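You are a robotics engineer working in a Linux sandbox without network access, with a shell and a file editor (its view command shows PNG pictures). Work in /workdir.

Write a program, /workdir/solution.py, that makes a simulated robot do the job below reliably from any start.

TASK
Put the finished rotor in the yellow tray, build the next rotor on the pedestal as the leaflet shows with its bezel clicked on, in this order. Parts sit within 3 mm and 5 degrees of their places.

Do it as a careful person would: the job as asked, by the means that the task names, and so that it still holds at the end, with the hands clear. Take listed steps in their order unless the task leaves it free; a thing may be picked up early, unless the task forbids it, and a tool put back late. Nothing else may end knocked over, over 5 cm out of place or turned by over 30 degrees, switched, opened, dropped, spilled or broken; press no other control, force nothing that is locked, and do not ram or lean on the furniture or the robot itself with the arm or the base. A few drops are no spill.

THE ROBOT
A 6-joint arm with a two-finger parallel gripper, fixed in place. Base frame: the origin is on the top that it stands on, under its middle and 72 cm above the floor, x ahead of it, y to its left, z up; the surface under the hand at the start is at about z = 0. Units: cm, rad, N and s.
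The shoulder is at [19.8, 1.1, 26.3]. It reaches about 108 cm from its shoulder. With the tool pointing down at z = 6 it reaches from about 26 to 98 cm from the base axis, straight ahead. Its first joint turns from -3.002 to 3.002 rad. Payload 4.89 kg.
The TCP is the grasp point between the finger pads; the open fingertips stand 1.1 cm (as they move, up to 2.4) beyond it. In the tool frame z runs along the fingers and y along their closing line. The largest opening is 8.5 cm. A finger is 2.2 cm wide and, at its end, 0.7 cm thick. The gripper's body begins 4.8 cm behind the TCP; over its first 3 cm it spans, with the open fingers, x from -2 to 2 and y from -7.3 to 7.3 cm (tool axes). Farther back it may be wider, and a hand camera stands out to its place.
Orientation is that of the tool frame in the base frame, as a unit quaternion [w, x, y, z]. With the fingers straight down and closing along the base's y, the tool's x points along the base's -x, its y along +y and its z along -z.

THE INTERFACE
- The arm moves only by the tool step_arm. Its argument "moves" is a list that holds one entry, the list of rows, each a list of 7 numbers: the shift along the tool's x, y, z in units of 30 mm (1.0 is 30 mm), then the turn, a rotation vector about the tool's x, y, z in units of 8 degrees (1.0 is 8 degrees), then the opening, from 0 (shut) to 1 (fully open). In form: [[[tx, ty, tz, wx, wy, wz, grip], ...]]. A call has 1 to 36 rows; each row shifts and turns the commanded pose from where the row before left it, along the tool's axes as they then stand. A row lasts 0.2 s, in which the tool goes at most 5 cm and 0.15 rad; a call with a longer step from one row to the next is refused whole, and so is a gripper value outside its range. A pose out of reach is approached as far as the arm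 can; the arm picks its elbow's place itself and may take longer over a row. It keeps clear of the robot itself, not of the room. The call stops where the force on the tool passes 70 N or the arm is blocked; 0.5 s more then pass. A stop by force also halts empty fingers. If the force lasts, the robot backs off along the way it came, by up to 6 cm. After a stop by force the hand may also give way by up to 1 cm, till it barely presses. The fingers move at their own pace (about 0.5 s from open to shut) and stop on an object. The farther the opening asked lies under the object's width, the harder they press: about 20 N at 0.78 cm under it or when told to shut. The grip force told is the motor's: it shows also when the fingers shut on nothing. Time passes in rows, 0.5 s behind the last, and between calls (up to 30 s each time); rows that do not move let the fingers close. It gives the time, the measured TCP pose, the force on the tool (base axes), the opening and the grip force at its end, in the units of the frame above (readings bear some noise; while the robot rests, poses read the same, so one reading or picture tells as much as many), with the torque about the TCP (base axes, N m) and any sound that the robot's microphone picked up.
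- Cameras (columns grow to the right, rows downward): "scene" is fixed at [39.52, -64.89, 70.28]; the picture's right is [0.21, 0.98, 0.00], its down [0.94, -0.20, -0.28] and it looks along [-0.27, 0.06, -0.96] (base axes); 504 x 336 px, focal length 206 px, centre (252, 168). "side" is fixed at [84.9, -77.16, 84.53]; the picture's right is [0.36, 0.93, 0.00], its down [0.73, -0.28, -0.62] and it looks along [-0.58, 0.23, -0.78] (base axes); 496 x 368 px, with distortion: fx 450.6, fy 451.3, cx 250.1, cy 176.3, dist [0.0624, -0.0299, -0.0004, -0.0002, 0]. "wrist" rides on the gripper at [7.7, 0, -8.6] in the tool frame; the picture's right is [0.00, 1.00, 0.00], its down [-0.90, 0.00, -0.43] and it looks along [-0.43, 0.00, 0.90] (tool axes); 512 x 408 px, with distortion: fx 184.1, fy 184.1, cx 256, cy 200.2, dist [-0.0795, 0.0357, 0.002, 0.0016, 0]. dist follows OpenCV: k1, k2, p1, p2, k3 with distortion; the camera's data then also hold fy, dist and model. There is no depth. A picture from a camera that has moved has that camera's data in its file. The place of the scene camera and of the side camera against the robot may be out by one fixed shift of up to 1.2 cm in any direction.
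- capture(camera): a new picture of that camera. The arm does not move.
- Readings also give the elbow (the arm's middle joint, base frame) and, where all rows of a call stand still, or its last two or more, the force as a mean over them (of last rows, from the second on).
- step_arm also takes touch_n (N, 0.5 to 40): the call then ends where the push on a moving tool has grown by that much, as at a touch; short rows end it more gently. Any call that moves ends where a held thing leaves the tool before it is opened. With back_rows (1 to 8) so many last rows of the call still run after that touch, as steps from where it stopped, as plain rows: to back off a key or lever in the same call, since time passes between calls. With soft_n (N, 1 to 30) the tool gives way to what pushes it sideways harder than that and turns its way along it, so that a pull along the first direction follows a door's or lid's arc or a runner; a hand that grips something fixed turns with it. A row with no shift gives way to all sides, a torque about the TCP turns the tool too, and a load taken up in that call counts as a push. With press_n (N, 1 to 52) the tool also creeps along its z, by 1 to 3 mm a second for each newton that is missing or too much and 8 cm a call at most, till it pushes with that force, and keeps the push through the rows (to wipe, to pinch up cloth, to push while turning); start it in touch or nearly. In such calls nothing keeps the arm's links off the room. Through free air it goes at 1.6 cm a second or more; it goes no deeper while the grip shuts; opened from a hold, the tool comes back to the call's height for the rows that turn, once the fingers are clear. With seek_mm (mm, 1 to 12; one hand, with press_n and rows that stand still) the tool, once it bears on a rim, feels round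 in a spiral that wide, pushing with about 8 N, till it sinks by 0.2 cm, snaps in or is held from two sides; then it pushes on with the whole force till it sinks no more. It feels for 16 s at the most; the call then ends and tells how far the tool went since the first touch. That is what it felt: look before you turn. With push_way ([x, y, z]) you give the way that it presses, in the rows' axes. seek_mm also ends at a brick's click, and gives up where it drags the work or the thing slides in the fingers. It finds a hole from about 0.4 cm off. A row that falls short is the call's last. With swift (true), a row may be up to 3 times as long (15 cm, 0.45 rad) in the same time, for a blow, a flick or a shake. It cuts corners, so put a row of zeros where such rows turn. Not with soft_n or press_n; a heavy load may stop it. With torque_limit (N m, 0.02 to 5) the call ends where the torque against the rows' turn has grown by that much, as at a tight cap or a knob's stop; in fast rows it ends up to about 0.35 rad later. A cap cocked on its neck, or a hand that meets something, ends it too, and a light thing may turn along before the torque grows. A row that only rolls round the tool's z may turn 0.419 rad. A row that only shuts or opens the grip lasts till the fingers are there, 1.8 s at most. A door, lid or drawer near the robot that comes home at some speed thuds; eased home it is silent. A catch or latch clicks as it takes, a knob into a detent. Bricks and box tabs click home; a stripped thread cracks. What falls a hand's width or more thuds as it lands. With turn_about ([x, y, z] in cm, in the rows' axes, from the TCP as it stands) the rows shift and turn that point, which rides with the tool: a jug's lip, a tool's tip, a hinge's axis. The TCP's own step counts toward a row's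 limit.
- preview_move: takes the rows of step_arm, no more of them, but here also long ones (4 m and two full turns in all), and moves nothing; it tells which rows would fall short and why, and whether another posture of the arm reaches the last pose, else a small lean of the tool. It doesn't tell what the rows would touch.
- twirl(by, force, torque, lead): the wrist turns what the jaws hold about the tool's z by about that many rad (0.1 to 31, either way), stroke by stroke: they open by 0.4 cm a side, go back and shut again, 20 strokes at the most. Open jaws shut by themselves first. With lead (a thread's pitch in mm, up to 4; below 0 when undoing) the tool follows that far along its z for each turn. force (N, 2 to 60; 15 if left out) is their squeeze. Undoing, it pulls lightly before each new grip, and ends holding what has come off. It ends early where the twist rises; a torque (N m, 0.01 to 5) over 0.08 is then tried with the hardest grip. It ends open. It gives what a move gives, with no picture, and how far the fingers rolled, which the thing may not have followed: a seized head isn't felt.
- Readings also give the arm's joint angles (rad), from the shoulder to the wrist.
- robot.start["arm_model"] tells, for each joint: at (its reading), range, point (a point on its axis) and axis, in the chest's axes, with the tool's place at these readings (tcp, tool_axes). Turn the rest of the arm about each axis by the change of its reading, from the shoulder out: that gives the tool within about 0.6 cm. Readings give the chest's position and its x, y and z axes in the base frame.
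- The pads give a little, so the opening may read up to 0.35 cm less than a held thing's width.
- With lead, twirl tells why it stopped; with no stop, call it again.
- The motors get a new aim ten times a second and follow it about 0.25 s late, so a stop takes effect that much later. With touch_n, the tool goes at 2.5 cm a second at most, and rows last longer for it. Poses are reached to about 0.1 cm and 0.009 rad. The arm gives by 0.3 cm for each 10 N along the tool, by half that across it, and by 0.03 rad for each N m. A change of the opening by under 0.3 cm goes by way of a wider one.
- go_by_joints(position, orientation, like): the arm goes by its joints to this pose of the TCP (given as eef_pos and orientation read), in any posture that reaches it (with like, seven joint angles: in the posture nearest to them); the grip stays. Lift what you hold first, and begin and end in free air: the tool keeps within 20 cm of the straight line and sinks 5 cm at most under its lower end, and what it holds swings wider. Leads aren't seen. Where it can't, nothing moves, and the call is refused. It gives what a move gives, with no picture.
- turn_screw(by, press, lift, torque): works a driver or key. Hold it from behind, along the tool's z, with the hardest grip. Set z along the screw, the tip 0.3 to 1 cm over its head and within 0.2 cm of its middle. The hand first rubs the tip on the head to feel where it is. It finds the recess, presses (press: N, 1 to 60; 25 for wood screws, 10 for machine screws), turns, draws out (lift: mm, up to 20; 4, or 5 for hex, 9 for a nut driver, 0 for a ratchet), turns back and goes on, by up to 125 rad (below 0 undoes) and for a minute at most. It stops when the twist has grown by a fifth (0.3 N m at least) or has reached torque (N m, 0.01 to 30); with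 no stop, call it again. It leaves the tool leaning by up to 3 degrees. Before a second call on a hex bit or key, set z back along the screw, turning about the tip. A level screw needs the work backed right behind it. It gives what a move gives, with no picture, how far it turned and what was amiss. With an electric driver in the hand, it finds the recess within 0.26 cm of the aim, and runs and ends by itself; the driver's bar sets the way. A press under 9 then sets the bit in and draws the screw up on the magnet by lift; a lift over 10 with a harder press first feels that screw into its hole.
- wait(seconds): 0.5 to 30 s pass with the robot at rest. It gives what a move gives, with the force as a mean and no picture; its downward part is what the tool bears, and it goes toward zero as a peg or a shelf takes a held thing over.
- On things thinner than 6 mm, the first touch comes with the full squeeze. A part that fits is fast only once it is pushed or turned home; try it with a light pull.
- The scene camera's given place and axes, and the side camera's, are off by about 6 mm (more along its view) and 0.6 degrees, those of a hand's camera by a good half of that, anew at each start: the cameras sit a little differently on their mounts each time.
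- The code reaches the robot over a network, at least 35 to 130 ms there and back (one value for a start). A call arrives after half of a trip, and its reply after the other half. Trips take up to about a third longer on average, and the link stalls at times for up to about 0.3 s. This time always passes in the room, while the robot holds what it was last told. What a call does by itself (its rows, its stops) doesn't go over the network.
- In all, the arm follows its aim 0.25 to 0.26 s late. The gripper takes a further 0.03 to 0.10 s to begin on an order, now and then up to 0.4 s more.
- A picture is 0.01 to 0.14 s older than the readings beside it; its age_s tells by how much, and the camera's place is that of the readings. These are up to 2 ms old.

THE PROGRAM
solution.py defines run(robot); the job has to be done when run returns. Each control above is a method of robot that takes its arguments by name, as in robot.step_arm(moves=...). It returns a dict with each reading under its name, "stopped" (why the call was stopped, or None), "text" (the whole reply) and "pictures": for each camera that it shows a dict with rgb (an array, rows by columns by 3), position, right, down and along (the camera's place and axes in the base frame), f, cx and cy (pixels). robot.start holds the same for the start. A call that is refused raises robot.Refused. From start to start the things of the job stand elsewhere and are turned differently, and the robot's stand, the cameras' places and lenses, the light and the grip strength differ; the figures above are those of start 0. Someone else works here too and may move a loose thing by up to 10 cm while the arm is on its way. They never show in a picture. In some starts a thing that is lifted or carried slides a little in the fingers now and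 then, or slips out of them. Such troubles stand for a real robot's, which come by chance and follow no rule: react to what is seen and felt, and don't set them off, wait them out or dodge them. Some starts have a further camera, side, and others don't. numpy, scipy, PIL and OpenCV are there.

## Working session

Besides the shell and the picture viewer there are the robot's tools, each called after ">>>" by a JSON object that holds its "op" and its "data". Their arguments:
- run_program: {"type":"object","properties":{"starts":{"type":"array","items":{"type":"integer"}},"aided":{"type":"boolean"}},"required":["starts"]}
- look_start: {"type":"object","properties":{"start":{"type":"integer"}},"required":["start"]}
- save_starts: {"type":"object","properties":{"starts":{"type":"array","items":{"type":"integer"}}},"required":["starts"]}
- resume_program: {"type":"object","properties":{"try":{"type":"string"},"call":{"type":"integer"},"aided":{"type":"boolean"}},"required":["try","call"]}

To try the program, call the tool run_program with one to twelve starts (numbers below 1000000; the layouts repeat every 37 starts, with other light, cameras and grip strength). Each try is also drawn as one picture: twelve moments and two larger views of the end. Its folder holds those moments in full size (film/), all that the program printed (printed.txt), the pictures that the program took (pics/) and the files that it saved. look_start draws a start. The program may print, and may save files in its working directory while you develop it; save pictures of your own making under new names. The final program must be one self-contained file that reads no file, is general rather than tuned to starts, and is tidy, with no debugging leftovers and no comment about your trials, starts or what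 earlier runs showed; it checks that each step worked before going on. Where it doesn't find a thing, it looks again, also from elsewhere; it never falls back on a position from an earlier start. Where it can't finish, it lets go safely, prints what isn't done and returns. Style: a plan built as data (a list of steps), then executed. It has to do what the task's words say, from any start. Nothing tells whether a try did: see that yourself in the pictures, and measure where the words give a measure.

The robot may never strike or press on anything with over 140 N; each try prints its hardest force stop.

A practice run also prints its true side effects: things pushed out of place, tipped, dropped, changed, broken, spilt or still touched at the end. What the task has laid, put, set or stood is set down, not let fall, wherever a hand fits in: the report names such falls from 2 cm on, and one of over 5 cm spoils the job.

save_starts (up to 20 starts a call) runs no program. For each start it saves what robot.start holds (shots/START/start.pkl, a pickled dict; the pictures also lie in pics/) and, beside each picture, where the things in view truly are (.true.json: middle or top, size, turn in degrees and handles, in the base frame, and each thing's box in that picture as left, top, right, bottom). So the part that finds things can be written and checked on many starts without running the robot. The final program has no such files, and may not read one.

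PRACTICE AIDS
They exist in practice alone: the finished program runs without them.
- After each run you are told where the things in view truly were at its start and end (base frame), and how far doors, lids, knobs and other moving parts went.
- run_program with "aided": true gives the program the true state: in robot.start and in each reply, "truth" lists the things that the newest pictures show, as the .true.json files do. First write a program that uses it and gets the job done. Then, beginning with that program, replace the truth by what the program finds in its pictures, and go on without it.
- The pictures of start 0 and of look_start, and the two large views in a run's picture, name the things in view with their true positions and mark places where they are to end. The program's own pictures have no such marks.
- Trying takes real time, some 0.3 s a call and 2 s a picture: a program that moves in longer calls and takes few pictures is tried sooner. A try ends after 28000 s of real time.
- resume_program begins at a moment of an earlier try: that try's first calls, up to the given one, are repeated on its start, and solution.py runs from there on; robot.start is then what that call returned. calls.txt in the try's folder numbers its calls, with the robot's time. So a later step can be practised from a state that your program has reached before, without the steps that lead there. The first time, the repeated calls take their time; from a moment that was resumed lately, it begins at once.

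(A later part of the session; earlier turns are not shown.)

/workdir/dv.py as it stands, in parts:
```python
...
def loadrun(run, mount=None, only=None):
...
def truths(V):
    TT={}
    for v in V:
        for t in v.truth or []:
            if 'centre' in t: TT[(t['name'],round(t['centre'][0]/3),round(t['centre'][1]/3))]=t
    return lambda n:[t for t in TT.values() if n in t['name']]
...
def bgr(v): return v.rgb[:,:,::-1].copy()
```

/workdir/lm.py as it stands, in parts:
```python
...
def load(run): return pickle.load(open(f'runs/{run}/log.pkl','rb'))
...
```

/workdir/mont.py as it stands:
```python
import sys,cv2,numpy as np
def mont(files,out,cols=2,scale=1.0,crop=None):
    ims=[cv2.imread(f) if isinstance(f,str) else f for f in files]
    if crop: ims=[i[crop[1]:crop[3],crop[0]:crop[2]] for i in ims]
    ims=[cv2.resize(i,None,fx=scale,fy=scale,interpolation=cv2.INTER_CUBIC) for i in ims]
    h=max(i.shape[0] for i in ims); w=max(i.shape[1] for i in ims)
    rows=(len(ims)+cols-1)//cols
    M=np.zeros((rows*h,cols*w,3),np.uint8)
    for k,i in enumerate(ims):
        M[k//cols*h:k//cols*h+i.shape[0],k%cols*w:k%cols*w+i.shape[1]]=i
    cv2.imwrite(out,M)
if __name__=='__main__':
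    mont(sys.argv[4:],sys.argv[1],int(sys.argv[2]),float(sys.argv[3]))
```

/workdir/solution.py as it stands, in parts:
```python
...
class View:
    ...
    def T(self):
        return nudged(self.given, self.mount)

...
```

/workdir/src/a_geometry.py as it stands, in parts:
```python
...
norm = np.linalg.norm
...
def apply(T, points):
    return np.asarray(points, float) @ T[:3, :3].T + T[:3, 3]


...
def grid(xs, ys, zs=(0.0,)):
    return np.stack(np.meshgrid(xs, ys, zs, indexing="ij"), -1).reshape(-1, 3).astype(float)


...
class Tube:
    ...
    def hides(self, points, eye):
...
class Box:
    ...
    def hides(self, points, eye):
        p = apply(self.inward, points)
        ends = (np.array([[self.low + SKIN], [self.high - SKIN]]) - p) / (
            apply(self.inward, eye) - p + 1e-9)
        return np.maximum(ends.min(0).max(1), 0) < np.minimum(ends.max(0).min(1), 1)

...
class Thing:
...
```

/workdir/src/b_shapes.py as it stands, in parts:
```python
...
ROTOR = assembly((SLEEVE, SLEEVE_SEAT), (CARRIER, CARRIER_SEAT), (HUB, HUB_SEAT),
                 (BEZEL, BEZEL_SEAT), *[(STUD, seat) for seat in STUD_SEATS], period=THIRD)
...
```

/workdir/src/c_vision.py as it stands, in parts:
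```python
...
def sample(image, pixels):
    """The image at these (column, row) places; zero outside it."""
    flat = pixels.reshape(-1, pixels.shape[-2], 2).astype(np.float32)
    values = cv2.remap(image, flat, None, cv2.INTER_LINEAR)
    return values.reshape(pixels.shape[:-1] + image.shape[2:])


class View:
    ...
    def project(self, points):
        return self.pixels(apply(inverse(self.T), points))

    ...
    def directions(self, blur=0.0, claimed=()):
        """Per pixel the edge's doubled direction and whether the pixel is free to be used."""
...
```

```bash
cd /workdir; cat src/dev.py src/collect.py dv.py t2.py
```

```text
# ---- development recorder
import pickle, time
class Recorder:
    def __init__(s, robot):
        s._r = robot; s.start = robot.start; s.Refused = robot.Refused; s.log = []; s.last = robot.start; s.tag = ''; s.calls = 0; s.truth = robot.start.get('truth')
    def __getattr__(s, name):
        f = getattr(s._r, name)
        def call(**k):
            rep = f(**k); s.calls += 1
            if name == 'capture':
                pic = {a: b for a, b in rep['pictures'][k['camera']].items() if a != 'rgb'}
                s.log.append(dict(pic=pic, cam=k['camera'], eef_pos=s.last['eef_pos'], orientation=s.last['orientation'], opening=s.last['opening'], truth=rep.get('truth'), tag=s.tag, call=s.calls))
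                s.truth = rep.get('truth')
            elif name != 'preview_move':
                s.last = rep
                st = rep['stopped']
                if (st and 'as much as was asked' not in st) or 'out of reach' in rep['text'] or 'heard' in rep:
                    print('   ! call', s.calls, name, st, rep.get('heard'), 'out of reach' in rep['text'], rep['eef_pos'], rep['joint angles'], rep['opening'])
            return rep
        return call
    def dump(s): pickle.dump(s.log, open('log.pkl', 'wb'))
def run(robot):
    robot = Recorder(robot); cell = Cell(robot); arm = cell.arm
    TT = {}
    def seen(tr):
        for t in tr:
            if 'centre' in t: TT[(t['name'], round(t['centre'][0]/3), round(t['centre'][1]/3))] = t
    seen(robot.start['truth'])
    g = lambda n: [t for t in TT.values() if n in t['name']]
    rot = g('rotor')[0]; B = shift(*rot['centre'][:2]) @ turn(z=(rot['yaw'] + 90) * DEG); by = yaw_of(B)
    cell.rise(); arm.set_opening(0)
    def look(tag, *a):
        robot.tag = tag; t = time.time()
        try: cell.look(*a); seen(robot.truth)
        except Trouble as e: print(tag, e)
        print(tag, arm.T[:3, 3].round(1), arm.q.round(2), round(time.time() - t, 1))
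    tray = np.array([*g('tray')[0]['centre'][:2], 0]) if g('tray') else apply(B, (0, 17, 0))
    az = np.arctan2(tray[1], tray[0])
    for d in ((0, 0), (-14, -10), (-14, 10)): look('first', apply(shift(*tray) @ turn(z=az), (*d, 0)), 44, az, 65 * DEG)
    for h, s in ((0, 80), (-80, 55), (80, 55), (170, 60)): look('rotor', apply(B, (0, 0, 10)), 32, az + h * DEG, s * DEG)
    lf = min(g('leaflet'), key=lambda t: norm(t['centre'][:2] - apply(B, (31, 2, 0))[:2]))
    L = shift(*lf['centre'][:2]) @ turn(z=(lf['yaw'] + 90) * DEG) @ shift(-9.65)
    cell.room = [ROBOT_BASE, Thing(BACKDROP, L), Thing(NEXT_STATION, B)]
    cell.things = dict(p=Thing(PEDESTAL, B), r=Thing(ROTOR, B))
    for h, s in ((90, 80), (0, 50), (100, 48), (-90, 50)): look('ped', apply(B, (0, 0, 7)), 22, by + h * DEG, s * DEG)
    for x, y in ((-6, -20), (14, -20), (14, 2), (-6, 2), (-6, 24), (14, 22), (14, 42), (-6, 42)): look('survey', apply(B, (x, y, 0)), 30, by, 72 * DEG)
    for n in ('bezel', 'stud', 'hub', 'carrier', 'sleeve'):
        for t in g(n):
            c = np.array(t['centre']); a = np.arctan2(c[1], c[0] - 6)
            for h, s in ((-50, 55), (50, 62), (0, 80)): look(n, c, 19, a + h * DEG, s * DEG)
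    robot.dump()
import glob, pickle, json, sys, time, os
src=''.join(open(f).read() for f in sorted(glob.glob('/workdir/src/[a-f]_*.py')))
exec(compile(src,'SRC','exec'))
from mont import mont
np.set_printoptions(suppress=True,linewidth=180,precision=3)
def loadrun(run, mount=None, only=None):
    d=glob.glob(f'runs/{run}')[0]; log=pickle.load(open(d+'/log.pkl','rb'))
    files=[f for f in sorted(glob.glob(d+'/pics/*.png'),key=lambda f:int(os.path.basename(f).split('_')[0])) if not os.path.basename(f).startswith('000')]
    files=files[-len(log):]
    mount=np.zeros(6) if mount is None else mount; V=[]
    for e,f in zip(log,files):
        if only and not only(e): continue
        pic=dict(e['pic'],rgb=cv2.imread(f)[:,:,::-1]); w,*xyz=e['orientation']
        T=pose(e['eef_pos'],Rotation.from_quat([*xyz,w]).as_matrix())
        v=View(pic,mount,[Thing(hand_shape(e['opening']),T)]) if e['cam']=='wrist' else View(pic)
        v.tag=e['tag']; v.truth=e['truth']; v.tool=T; v.file=f; v.call=e.get('call'); V.append(v)
    return V
def truths(V):
    TT={}
    for v in V:
        for t in v.truth or []:
            if 'centre' in t: TT[(t['name'],round(t['centre'][0]/3),round(t['centre'][1]/3))]=t
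    return lambda n:[t for t in TT.values() if n in t['name']]
def draw(v,things,k=3,crop=None,others=(),gamma=0.7):
    im=cv2.resize(v.rgb[:,:,::-1],None,fx=k,fy=k,interpolation=cv2.INTER_CUBIC); im=(255*(im/255.)**gamma).astype(np.uint8)
    for shape,T in things:
        P,n=v.outline(shape,T,2.0,[*v.hand,*others])
        for u in v.project(apply(T,P)):
            u=(u+0.5)*k-0.5
            if abs(u).max()<5000: cv2.circle(im,(int(round(u[0])),int(round(u[1]))),1 if k>2 else 0,(0,0,255),-1)
    if crop:
        shape,T=things[0]; c=(v.project(apply(T,shape.centre))*k).astype(int); h=int(crop*k)
        im=cv2.getRectSubPix(im,(2*h,2*h),(float(c[0]),float(c[1])))
    return im
def bgr(v): return v.rgb[:,:,::-1].copy()
from dv import *
RUNS=sorted(os.path.basename(d) for d in glob.glob('runs/02[12]_*'))
STATION=assembly((PEDESTAL,pose()),(ROTOR,pose()),period=2*np.pi)
ROUND=Shape([s for s in STATION.shown if isinstance(s,Tube) and not s.at[:2].any()],[Tube(4.9,5.6,9)])
LEVEL=(1,1,0.001,0.0001,0.0001,0.1)
out={}
for run in RUNS:
    V=loadrun(run); g=truths(V); tg=lambda t:[v for v in V if v.tag==t]
    t0=time.time(); tray=np.array([*g('tray')[0]['centre'][:2],0]); rot=g('rotor')[0]
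    P=tray+grid(span(32,0.8),span(32,0.8)); S=scan(ROUND,tg('first'),[pose()],P,blur=1.0,tile=12)[0]; p=P[S.argmax()]
    second=S[norm(P-p,axis=1)>4].max()
    T=shift(*p); vs=tg('first')+tg('rotor')
    T=trim_mount(ROUND,vs,T,LEVEL); T=fit(ROUND,vs,T,LEVEL,mount_slack=MOUNT_SLACK,reaches=(2,1.3))
    A=[shift(*T[:3,3])@turn(z=a) for a in span(180,4)[1:]*DEG]; S2=scan(STATION,tg('rotor'),A,np.zeros((1,3)))[:,0]; T=A[S2.argmax()]
    sec=S2[abs(wrap(span(180,4)[1:]*DEG-yaw_of(T)))>15*DEG].max()
    T=fit(STATION,vs,T,LEVEL,mount_slack=MOUNT_SLACK); m1=V[0].mount.copy(); T1=T
    T=fit(STATION,vs+tg('ped'),T,LEVEL,mount_slack=MOUNT_SLACK)
    print(run,f'{S.max():.2f}/{second:.2f} yaw {S2.max():.3f}/{sec:.3f}',(T1[:2,3]-rot['centre'][:2]),(T[:2,3]-rot['centre'][:2]),round(wrap(yaw_of(T)-(rot['yaw']+90)*DEG)/DEG,1),V[0].mount*[1,1,1,57,57,57],(m1-V[0].mount)[:3],round(time.time()-t0,1))
    out[run]=(V[0].mount.copy(),T)
pickle.dump(out,open('tmp/cal.pkl','wb'))
mont([draw(v,[(STATION,T)],4,70) for v in tg('ped')]+[draw(v,[(STATION,T)],4,70) for v in tg('rotor')[:2]],'tmp/m.png',3)
```

```bash
cd /workdir; cat mont.py; cat tab.py | head -40; python tab.py 2>/dev/null | head -60; cat > t3.py <<'E'
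from dv import *
V=loadrun('022_start8')
mont([bgr(v) for v in V if v.tag in('survey',)]+[bgr(V[0])],'tmp/m.png',3)
print(json.dumps(V[12].truth)[:2500])
E
python t3.py
```

```text
import sys,cv2,numpy as np
def mont(files,out,cols=2,scale=1.0,crop=None):
    ims=[cv2.imread(f) if isinstance(f,str) else f for f in files]
    if crop: ims=[i[crop[1]:crop[3],crop[0]:crop[2]] for i in ims]
    ims=[cv2.resize(i,None,fx=scale,fy=scale,interpolation=cv2.INTER_CUBIC) for i in ims]
    h=max(i.shape[0] for i in ims); w=max(i.shape[1] for i in ims)
    rows=(len(ims)+cols-1)//cols
    M=np.zeros((rows*h,cols*w,3),np.uint8)
    for k,i in enumerate(ims):
        M[k//cols*h:k//cols*h+i.shape[0],k%cols*w:k%cols*w+i.shape[1]]=i
    cv2.imwrite(out,M)
if __name__=='__main__':
    mont(sys.argv[4:],sys.argv[1],int(sys.argv[2]),float(sys.argv[3]))
import json,pickle,glob,numpy as np
def truth(s):
    T=[]
    for f in sorted(glob.glob(f'shots/{s}/pics/*.true.json')):
        for t in json.load(open(f))['things']:
            if 'centre' not in t: continue
            if not any(u['name']==t['name'] and u['centre']==t['centre'] for u in T): T.append(t)
    return T
if __name__=='__main__':
  for s in range(37):
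    st=pickle.load(open(f'shots/{s}/start.pkl','rb'))
    T=truth(s)
    print(s,st['eef_pos'],np.round(st['orientation'],2).tolist(),'j',st['joint angles'][0], st['chest position'][2])
    print('   ',' | '.join(f"{t['name'].split()[-1]} {t['centre'][0]:.0f},{t['centre'][1]:.0f},{t['foot_top_z'][0]}-{t['foot_top_z'][1]} y{t['yaw']:.0f}"+(f" T{t['tilt']}" if t['tilt'] else '') for t in sorted(T,key=lambda t:t['name'])))
0 [22.8, -42.92, 32.5] [0.0, 0.0, 1.0, 0.0] j -1.492 26.28
    sleeve 24,-28,0.0-4.2 y30 | stud 54,-71,0.0-3.0 y-165 | stud 28,-43,0.0-3.0 y-168 | stud 17,-72,0.0-3.0 y94 | rotor 19,-50,5.6-13.4 y135 | carrier -6,-39,0.0-4.8 y-13 | hub 9,-58,0.0-4.3 y95 | bezel 37,-88,0.0-2.7 y-56 | tray 35,-57,0.0-2.0 y82
1 [54.96, -19.9, 27.8] [0.0, 0.0, 1.0, 0.0] j -0.642 26.31
    sleeve 36,-7,0.0-4.2 y-112 | stud 63,-38,0.0-3.0 y-120 | stud 61,-42,0.0-3.0 y136 | stud 58,-14,0.0-3.0 y19 | rotor 59,-27,5.6-13.4 y-180 | leaflet 63,-59,0.0-26.5 y180 | carrier 43,-32,0.0-4.8 y128 | hub 66,-15,0.0-4.3 y20 | bezel 99,-26,0.0-2.7 y-52 | tray 78,-26,0.0-2.0 y180
2 [42.37, -35.29, 33.61] [0.0, 0.0, 1.0, 0.0] j -1.038 26.28
    sleeve 37,-19,0.0-4.2 y-78 | stud 45,-37,0.0-3.0 y-64 | stud 89,-22,0.0-3.0 y-48 | stud 56,-33,0.0-3.0 y100 | bowl 12,-38,0.0-9.3 y180 | rotor 54,-27,5.6-13.4 y-180 | leaflet 57,-58,0.0-26.5 y-180 | carrier 30,-36,0.0-4.8 y-143 | hub 65,-44,0.0-4.3 y-74 | bezel 91,-46,0.0-2.7 y19
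3 [49.48, 12.27, 36.69] [0.0, 0.0, 1.0, 0.0] j -0.026 26.3
    sleeve 40,-16,0.0-4.2 y-142 | stud 60,-39,0.0-3.0 y-159 | stud 69,-12,0.0-3.0 y98 | stud 75,-35,0.0-3.0 y80 | rotor 64,-27,5.6-13.4 y-180 | carrier 41,-38,0.0-4.8 y-8 | hub 96,-40,0.0-4.3 y-147 | bezel 97,-16,0.0-2.7 y-5
4 [21.08, -48.35, 30.31] [0.0, 0.0, 1.0, 0.0] j -1.536 26.31
    sleeve 48,-10,0.0-4.2 y139 | nut 12,-25,0.0-1.6 y180 | stud 50,-41,0.0-3.0 y8 | stud 93,-17,0.0-3.0 y118 | stud 83,-24,0.0-3.0 y41 | bowl 12,-38,0.0-9.3 y180 | rotor 54,-27,5.6-13.4 y180 | leaflet -5,-58,0.0-26.5 y180 | leaflet 58,-57,0.0-26.5 y176 | carrier 38,-29,0.0-4.8 y-130 | hub 85,-50,0.0-4.3 y-15 | bezel 87,-37,0.0-2.7 y-97
5 [25.05, -59.3, 29.64] [0.0, 0.0, 1.0, 0.0] j -1.477 26.3
    sleeve 52,-6,0.0-4.2 y-4 | stud 63,-33,0.0-3.0 y-69 | stud 53,-14,0.0-3.0 y-132 | stud 44,-43,0.0-3.0 y-109 | bowl 12,-38,0.0-9.3 y180 | rotor 54,-27,5.6-13.4 y-180 | leaflet 50,-58,0.0-26.5 y178 | leaflet -5,-58,0.0-26.5 y180 | carrier 35,-36,0.0-4.8 y163 | hub 58,-35,0.0-4.3 y-33 | bezel 94,-33,0.0-2.7 y-176
6 [44.24, 11.86, 37.03] [0.0, 0.0, 1.0, 0.0] j -0.04 26.31
    sleeve 55,-7,0.0-4.2 y-93 | stud 62,-17,0.0-3.0 y-36 | stud 55,-40,0.0-3.0 y55 | stud 83,-42,0.0-3.0 y-58 | rotor 54,-27,5.6-13.4 y-180 | carrier 41,-35,0.0-4.8 y-76 | hub 26,-32,0.0-4.3 y-124 | bezel 93,-29,0.0-2.7 y109
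7 [59.15, 3.7, 30.62] [0.0, 0.0, 1.0, 0.0] j -0.185 26.31
    sleeve 40,28,0.0-4.2 y73 | nut 30,2,0.0-1.6 y-135 | stud 77,36,0.0-3.0 y-49 | stud 54,39,0.0-3.0 y-13 | stud 62,38,-0.3-2.7 y-26 T116 | bowl 39,-8,0.0-9.3 y-135 | rotor 61,30,5.6-13.4 y-135 | leaflet 79,7,0.0-26.5 y-139 | carrier 59,15,0.0-4.8 y85 | hub 82,43,0.0-4.3 y77 | bezel 89,57,0.0-2.7 y-93
8 [20.67, -38.33, 26.67] [0.0, 0.0, 1.0, 0.0] j -1.538 26.3
    sleeve 46,-15,0.0-4.2 y6 | nut 22,-25,0.0-1.6 y180 | element -9,-39,0.0-4.0 y180 | stud 92,-49,0.0-3.0 y-168 | stud 60,-39,0.0-3.0 y-110 | stud 66,-13,0.0-3.0 y32 | element -5,-23,0.0-4.0 y180 | bowl 22,-38,0.0-9.3 y180 | rotor 64,-27,5.6-13.4 y180 | leaflet 5,-58,0.0-26.5 y180 | carrier 50,-41,0.0-4.8 y-55 | hub 81,-36,-1.1-4.2 y-58 T69 | bezel 106,-28,0.0-2.7 y117
9 [49.99, -15.19, 30.87] [0.0, 0.0, 1.0, 0.0] j -0.625 26.3
    sleeve 44,-6,0.0-4.2 y-139 | stud 88,-47,0.0-3.0 y126 | stud 83,-34,0.0-3.0 y29 | stud 47,-35,0.0-3.0 y124 | rotor 54,-27,5.6-13.4 y-180 | carrier 35,-36,0.0-4.8 y33 | hub 85,-25,0.0-4.3 y166 | bezel 97,-31,0.0-2.7 y-101 | tray 68,-25,0.0-2.0 y94
10 [48.96, -14.95, 29.73] [0.0, 0.0, 1.0, 0.0] j -0.634 26.29
    sleeve 39,23,0.0-4.2 y-16 | nut 30,2,0.0-1.6 y-135 | element 18,-30,0.0-4.0 y-135 | stud 78,56,0.0-3.0 y-154 | stud 82,61,0.0-3.0 y124 | stud 71,27,0.0-3.0 y-27 | bowl 39,-8,0.0-9.3 y-135 | rotor 61,30,5.6-13.4 y-135 | leaflet 41,-34,0.0-26.5 y-135 | carrier 54,14,0.0-4.8 y20 | hub 64,37,0.0-4.3 y-141 | bezel 97,44,0.0-2.7 y141
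11 [47.78, 33.82, 34.21] [0.0, -0.0, 1.0, 0.0] j 0.428 26.31
    sleeve 6,40,0.0-4.2 y-149 | stud 19,99,0.0-3.0 y45 | stud 16,48,-0.3-3.2 y-45 T31 | stud 27,31,0.0-3.0 y82 | bowl 33,12,0.0-9.3 y-90 | rotor 22,54,5.6-13.4 y-90 | leaflet 53,54,0.0-26.5 y-93 | carrier 33,48,0.0-4.8 y-85 | hub 3,63,0.0-4.3 y177 | bezel 32,97,0.0-2.7 y21
12 [57.27, -1.87, 28.26] [0.0, 0.0, 1.0, 0.0] j -0.3 26.3
    sleeve 31,-41,0.0-4.2 y91 | stud 72,-36,0.0-3.0 y-89 | stud 65,-38,0.0-3.0 y77 | stud 73,-46,0.0-3.0 y-25 | rotor 44,-27,5.6-13.4 y-180 | carrier 17,-46,0.0-4.8 y44 | hub 43,-42,0.0-4.3 y175 | bezel 83,-28,0.0-2.7 y-156 | tray 62,-21,0.0-2.0 y54
13 [60.01, 5.27, 36.19] [0.0, 0.0, 1.0, 0.0] j -0.152 26.3
    sleeve 56,-41,0.0-4.2 y-103 | stud 87,-26,0.0-3.0 y147 | stud 88,-39,0.0-3.0 y-123 | stud 75,-46,0.0-3.0 y-86 | rotor 59,-27,5.6-13.4 y-180 | carrier 36,-32,0.0-4.8 y-94 | hub 40,-19,0.0-4.3 y10 | bezel 100,-26,0.0-2.7 y-148
14 [27.16, -45.6, 34.77] [0.0, 0.0, 1.0, 0.0] j -1.407 26.3
    sleeve 29,-36,0.0-4.2 y174 | stud 36,-79,0.0-3.0 y159 | stud 28,-89,0.0-3.0 y-61 | stud 13,-56,0.0-3.0 y-22 | rotor 23,-54,5.6-13.4 y135 | carrier 1,-52,0.0-4.8 y125 | hub 16,-66,0.0-4.3 y-165 | bezel 46,-88,0.0-2.7 y-14 | tray 40,-62,0.0-2.0 y111
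15 [18.59, -48.92, 35.76] [0.0, 0.0, 1.0, 0.0] j -1.588 26.3
    sleeve 26,-36,0.0-4.2 y156 | stud 55,-65,0.0-3.0 y88 | stud 28,-60,0.0-3.0 y-142 | stud 40,-54,0.0-3.0 y99 | rotor 23,-54,5.6-13.4 y135 | leaflet 7,-76,0.0-26.5 y133 | carrier 1,-44,0.0-4.8 y-136 | hub 34,-44,0.0-4.3 y139 | bezel 36,-93,0.0-2.7 y113 | tray 37,-66,0.0-2.0 y135
16 [32.47, -30.18, 27.41] [0.0, 0.0, 1.0, 0.0] j -1.19 26.31
    sleeve 52,-15,0.0-4.2 y-162 | nut 17,-25,0.0-1.6 y180 | stud 85,-10,0.0-3.0 y52 | stud 64,-20,0.0-3.0 y-173 | stud 65,-36,0.0-3.0 y69 | bowl 17,-38,0.0-9.3 y180 | rotor 59,-27,5.6-13.4 y-180 | carrier 34,-39,0.0-4.8 y-35 | hub 65,-14,0.0-4.3 y73 | bezel 103,-28,0.0-2.7 y37
17 [46.15, -21.01, 36.6] [0.0, 0.0, 1.0, -0.0] j -0.782 26.29
    sleeve 46,-15,0.0-4.2 y-160 | nut 22,-25,0.0-1.6 y180 | stud 82,-38,0.0-3.0 y-49 | stud 73,-35,0.0-3.0 y142 | stud 55,-41,0.0-3.0 y33 | bowl 22,-38,0.0-9.3 y180 | rotor 64,-27,5.6-13.4 y-180 | carrier 47,-37,0.0-4.8 y98 | hub 87,-35,0.0-4.3 y79 | bezel 106,-22,0.0-2.7 y144
18 [43.96, -16.08, 36.78] [0.0, -0.0, 1.0, 0.0] j -0.731 26.3
    sleeve 28,-36,0.0-4.2 y146 | stud 20,-86,0.0-3.0 y144 | stud 30,-85,-0.1-1.5 y42 T90 | stud 36,-93,0.0-3.0 y-175 | rotor 19,-50,5.6-13.4 y135 | carrier 10,-56,0.0-4.8 y-159 | hub 4,-46,0.0-4.3 y-1 | bezel 43,-76,0.0-2.7 y121
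19 [47.91, 9.3, 29.52] [0.0, 0.0, 1.0, 0.0] j -0.099 26.31
    sleeve 31,-13,0.0-4.2 y-3 | stud 80,-45,0.0-3.0 y-141 | stud 100,-23,0.0-3.0 y20 | stud 48,-21,0.0-3.0 y87 | rotor 59,-27,5.6-13.4 y-180 | carrier 51,-39,0.0-4.8 y51 | hub 67,-45,0.0-4.3 y81 | bezel 100,-41,0.0-2.7 y-142
20 [7.27, -58.98, 31.64] [0.0, 0.0, 1.0, 0.0] j -1.778 26.3
    sleeve 28,-39,0.0-4.2 y36 | stud 24,-90,0.0-3.0 y68 | stud 22,-70,0.0-3.0 y-137 | stud 9,-65,0.0-3.0 y-67 | bowl -18,-35,0.0-9.3 y135 | rotor 19,-57,5.6-13.4 y135 | leaflet -6,-76,0.0-26.5 y133 | carrier -4,-40,0.0-4.8 y71 | hub 5,-57,0.0-4.3 y-95 | bezel 42,-87,0.0-2.7 y89 | tray 37,-67,0.0-2.0 y-135
21 [38.53, -22.98, 31.86] [0.0, 0.0, 1.0, 0.0] j -0.958 26.3
    sleeve 38,-5,0.0-4.2 y73 | nut 17,-25,0.0-1.6 y180 | stud 61,-41,0.0-3.0 y68 | stud 91,-21,0.0-3.0 y-19 | stud 59,-45,0.0-3.0 y-78 | bowl 17,-38,0.0-9.3 y180 | rotor 59,-27,5.6-13.4 y-180 | carrier 42,-34,0.0-4.8 y-142 | hub 60,-14,0.0-4.3 y88 | bezel 101,-34,0.0-2.7 y-21
22 [56.62, -22.37, 33.43] [0.0, 0.0, 1.0, 0.0] j -0.66 26.29
    sleeve 46,-40,0.0-4.2 y17 | stud 57,-45,0.0-3.0 y26 | stud 87,-22,0.0-3.0 y159 | stud 56,-37,0.0-3.0 y45 | rotor 54,-27,5.6-13.4 y-180 | leaflet 59,-58,0.0-26.5 y179 | carrier 28,-33,0.0-4.8 y76 | hub 81,-32,0.0-4.3 y-159 | bezel 91,-40,0.0-2.7 y80 | tray 70,-20,0.0-2.0 y-91
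23 [13.4, -46.8, 29.82] [0.0, 0.0, 1.0, 0.0] j -1.702 26.31
    sleeve 28,-26,0.0-4.2 y-77 | stud 16,-83,0.0-3.0 y-16 | stud 15,-59,0.0-3.0 y-10 | stud 23,-77,0.0-3.0 y3 | bowl -18,-28,0.0-9.3 y135 | rotor 19,-50,5.6-13.4 y135 | leaflet -4,-67,0.0-26.5 y131 | carrier -0,-38,0.0-4.8 y-68 | hub 51,-61,0.0-4.3 y-44 | bezel 49,-74,0.0-2.7 y53 | tray 33,-60,0.0-2.0 y-139
24 [52.45, -1.98, 28.94] [0.0, 0.0, 1.0, 0.0] j -0.335 26.28
    sleeve 60,-18,0.0-4.2 y-153 | nut 32,-25,0.0-1.6 y180 | stud 73,-42,0.0-3.0 y151 | stud 63,-38,0.0-3.0 y12 | stud 58,-32,0.0-3.0 y150 | rotor 74,-27,5.6-13.4 y-180 | carrier 50,-40,0.0-4.8 y-81 | hub 73,-20,0.0-4.3 y-178 | bezel 108,-20,0.0-2.7 y-58
25 [24.26, -38.88, 32.31] [0.0, 0.0, 1.0, 0.0] j -1.449 26.31
    sleeve 34,-20,0.0-4.2 y25 | nut 22,-25,0.0-1.6 y180 | stud 69,-36,0.0-3.0 y162 | stud 74,-32,0.0-3.0 y-176 | stud 88,-47,0.0-3.0 y88 | bowl 22,-38,0.0-9.3 y180 | rotor 64,-27,5.6-13.4 y180 | leaflet 5,-58,0.0-26.5 y180 | carrier 52,-34,0.0-4.8 y53 | hub 63,-20,0.0-4.3 y77 | bezel 98,-37,0.0-2.7 y-122
26 [39.53, -36.95, 31.41] [0.0, -0.0, 1.0, 0.0] j -1.107 26.29
    sleeve 34,-42,0.0-4.2 y125 | stud 32,-78,0.0-3.0 y166 | stud 31,-72,0.0-3.0 y175 | stud 26,-61,0.0-3.0 y29 | rotor 23,-54,5.6-13.4 y135 | carrier 12,-59,0.0-4.8 y3 | hub 27,-86,-0.7-4.1 y143 T90 | bezel 51,-81,0.0-2.7 y-76 | tray 40,-64,0.0-2.0 y-134
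27 [58.94, -5.38, 29.11] [0.0, 0.0, 1.0, 0.0] j -0.356 26.3
    sleeve 38,-14,0.0-4.2 y-171 | stud 84,-43,0.0-3.0 y74 | stud 53,-44,0.0-3.0 y64 | stud 37,-40,0.0-3.0 y161 | rotor 54,-27,5.6-13.4 y-180 | carrier 45,-40,0.0-4.8 y89 | hub 87,-24,0.0-4.3 y119 | bezel 97,-40,0.0-2.7 y63 | tray 69,-27,0.0-2.0 y10
28 [59.67, 15.77, 32.21] [0.0, 0.0, 1.0, 0.0] j 0.044 26.29
    sleeve 47,-17,0.0-4.2 y-69 | stud 56,-36,0.0-3.0 y-155 | stud 71,-18,0.0-3.0 y92 | stud 101,-38,0.0-3.0 y-74 | rotor 64,-27,5.6-13.4 y-180 | carrier 37,-32,0.0-4.8 y22 | hub 63,-37,0.0-4.3 y-119 | bezel 101,-27,0.0-2.7 y105
29 [-8.07, -37.96, 37.09] [0.0, 0.0, 1.0, 0.0] j 1.553 26.31
    sleeve 37,-35,0.0-4.2 y-11 | nut -9,-19,0.0-1.6 y135 | stud 34,-75,0.0-3.0 y-169 | stud 5,-59,0.0-3.0 y22 | stud 6,-55,0.0-3.0 y-2 | bowl -18,-28,0.0-9.3 y135 | rotor 19,-50,5.6-13.4 y135 | carrier -5,-41,0.0-4.8 y-13 | bezel 48,-80,0.0-2.7 y128
[{"name": "finished rotor", "centre": [64.0, -26.8, 9.5], "size": [10.7, 10.7, 7.8], "yaw": 180.0, "tilt": 0, "foot_top_z": [5.6, 13.4]}, {"name": "yellow tray", "top": [82.4, -19.7, 0.4], "size": [14.8, 14.8], "yaw": 77.0}, {"name": "aluminium sleeve", "centre": [45.6, -14.8, 2.1], "size": [10.0, 10.0, 4.2], "yaw": 6.0, "tilt": 0, "foot_top_z": [0.0, 4.2]}, {"name": "moulded carrier", "centre": [49.7, -40.6, 2.4], "size": [10.0, 10.0, 4.8], "yaw": -55.0, "tilt": 0, "foot_top_z": [0.0, 4.8]}, {"name": "drive stud", "centre": [92.3, -49.0, 1.5], "size": [1.4, 1.4, 3.0], "yaw": -168.0, "tilt": 0, "foot_top_z": [0.0, 3.0]}, {"name": "drive stud", "centre": [59.9, -39.3, 1.5], "size": [1.4, 1.4, 3.0], "yaw": -110.0, "tilt": 0, "foot_top_z": [0.0, 3.0]}, {"name": "drive stud", "centre": [66.3, -13.0, 1.5], "size": [1.4, 1.4, 3.0], "yaw": 32.0, "tilt": 0, "foot_top_z": [0.0, 3.0]}, {"name":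 "steel hub", "centre": [81.1, -35.8, 1.6], "size": [3.4, 3.4, 4.3], "yaw": -58.0, "tilt": 69, "foot_top_z": [-1.1, 4.2]}, {"name": "tabbed bezel", "centre": [106.1, -28.0, 1.4], "size": [10.7, 10.7, 2.7], "yaw": 117.0, "tilt": 0, "foot_top_z": [0.0, 2.7]}, {"name": "filter bowl", "centre": [22.0, -37.8, 4.7], "size": [5.8, 5.8, 9.3], "yaw": 180.0, "tilt": 0, "foot_top_z": [0.0, 9.3]}, {"name": "baffle nut", "centre": [22.0, -24.8, 0.8], "size": [3.8, 3.8, 1.6], "yaw": 180.0, "tilt": 0, "foot_top_z": [0.0, 1.6]}, {"name": "leaflet", "centre": [68.5, -59.2, 13.3], "size": [42.0, 19.3, 26.5], "yaw": -180.0, "tilt": 0, "foot_top_z": [0.0, 26.5]}, {"name": "leaflet", "centre": [5.0, -58.2, 13.3], "size": [42.0, 19.3, 26.5], "yaw": 180.0, "tilt": 0, "foot_top_z": [0.0, 26.5]}]
```

View /workdir/tmp/m.png

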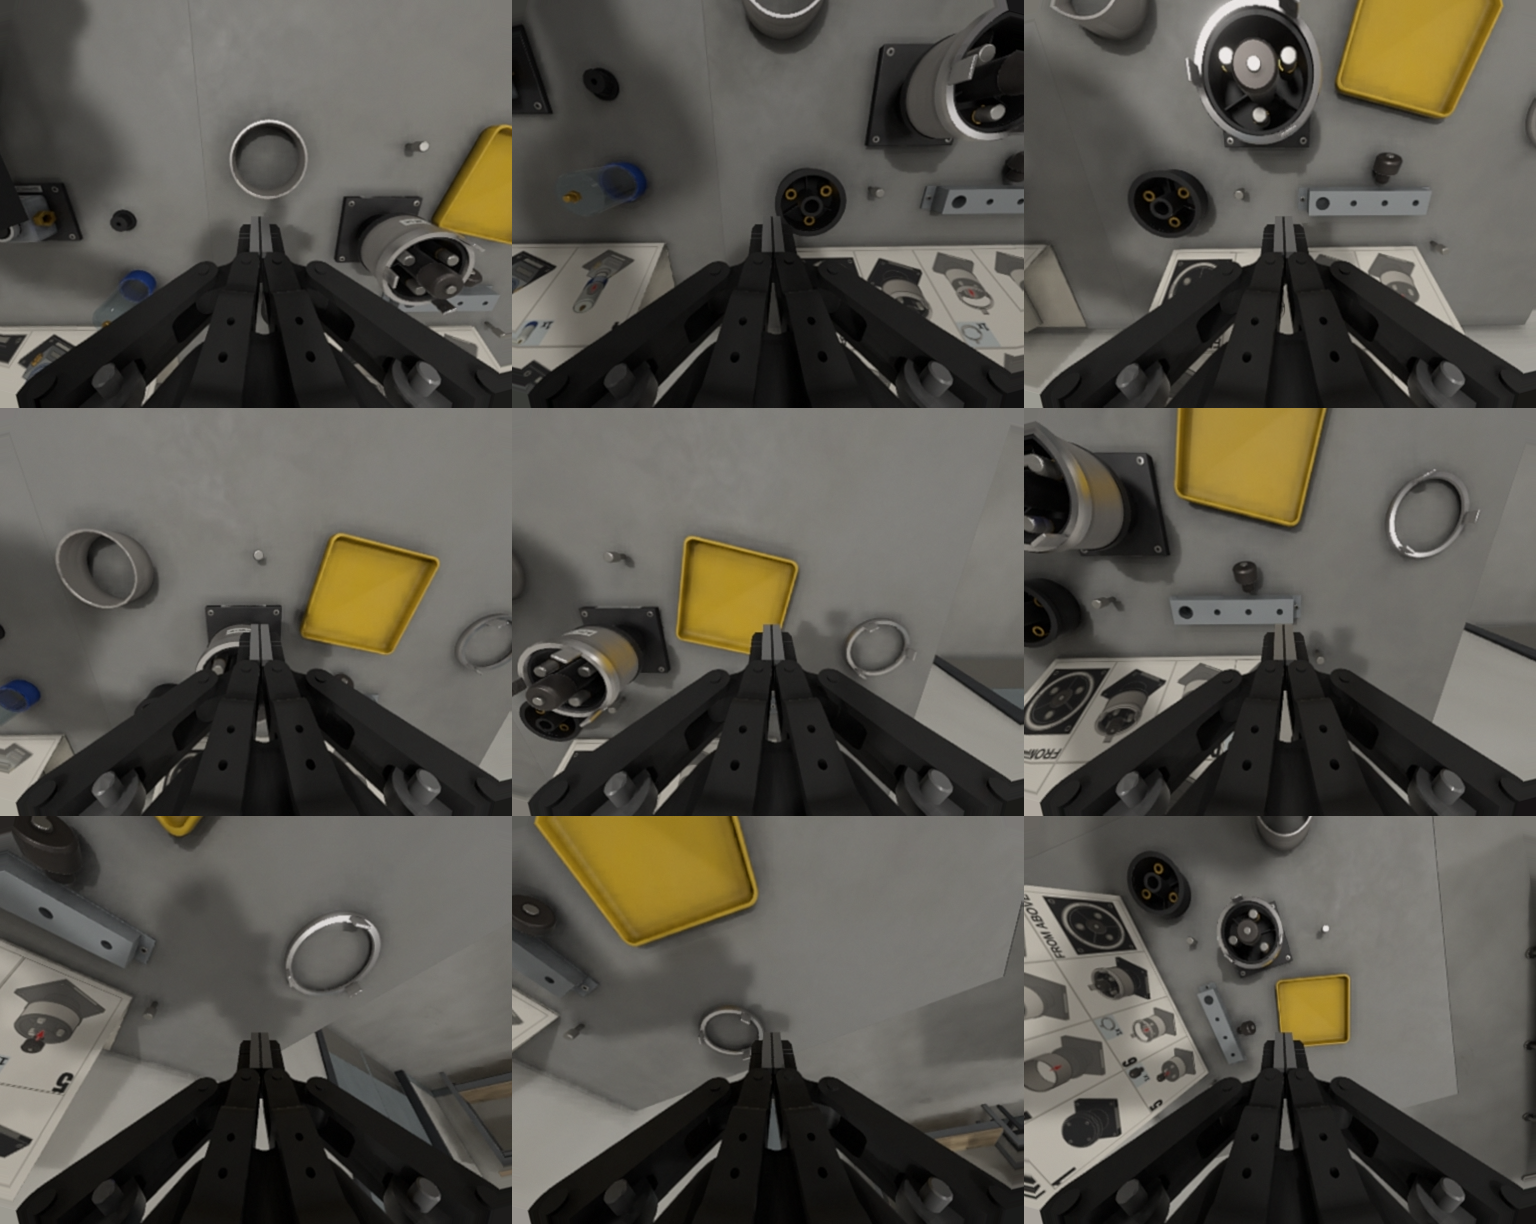

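```bash
cd /workdir; cat > t4.py <<'E'
from dv import *
cal=pickle.load(open('tmp/cal.pkl','rb'))
ims=[]
for run,(m,B) in cal.items():
    V=loadrun(run,m.copy(),lambda e:e['tag'] in('survey','first','rotor'))
    xs=np.arange(-26,34,0.16); ys=np.arange(-36,56,0.16)
    P=apply(B,grid(xs,ys,[2.6])); acc=[]
    for v in V:
        f=v.directions()[...,2]; px=v.project(P).reshape(len(xs),len(ys),2)
        ok=sample(f,px)>0.9
        hid=Thing(ROTOR,B).hides(P,v.T[:3,3]).reshape(ok.shape)
        d=norm(P-v.T[:3,3],axis=1).reshape(ok.shape); ang=(v.T[2,3]/d)
        acc.append((sample(v.rgb,px),ok*~hid*ang**3/d))
    W=np.array([a[1] for a in acc]); I=np.array([a[0] for a in acc]); k=W.argmax(0)
    im=np.take_along_axis(I,k[None,...,None],0)[0][:,:,::-1].copy()
    cv2.putText(im,run,(5,20),0,0.6,(0,0,255),2); ims.append(im)
mont(ims,'tmp/m.png',3)
E
python t4.py
```

```text
(no output)
```

View /workdir/tmp/m.png

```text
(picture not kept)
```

```bash
cd /workdir; cat > t5.py <<'E'
from dv import *
cal=pickle.load(open('tmp/cal.pkl','rb'))
ims=[]
for run in ('022_start4','022_start8','022_start34'):
    m,B=cal[run]
    V=loadrun(run,m.copy(),lambda e:e['tag'] in('stud','hub','bezel','carrier')); g=truths(V)
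    for v in V:
        ax=v.T[:3,2]
        t=min(g(v.tag),key=lambda t:norm(np.cross(ax,t['centre']-v.T[:3,3])))
        c=v.project(np.array(t['centre'])); h={'stud':26,'hub':36,'bezel':78,'carrier':78}[v.tag]
        im=cv2.getRectSubPix(bgr(v),(2*h,2*h),(float(c[0]),float(c[1]))); im=cv2.resize(im,(260,260),interpolation=cv2.INTER_CUBIC)
        ims.append((255*(im/255.)**0.7).astype(np.uint8))
mont(ims[:36],'tmp/m.png',6)
E
python t5.py
```

```text
(no output)
```

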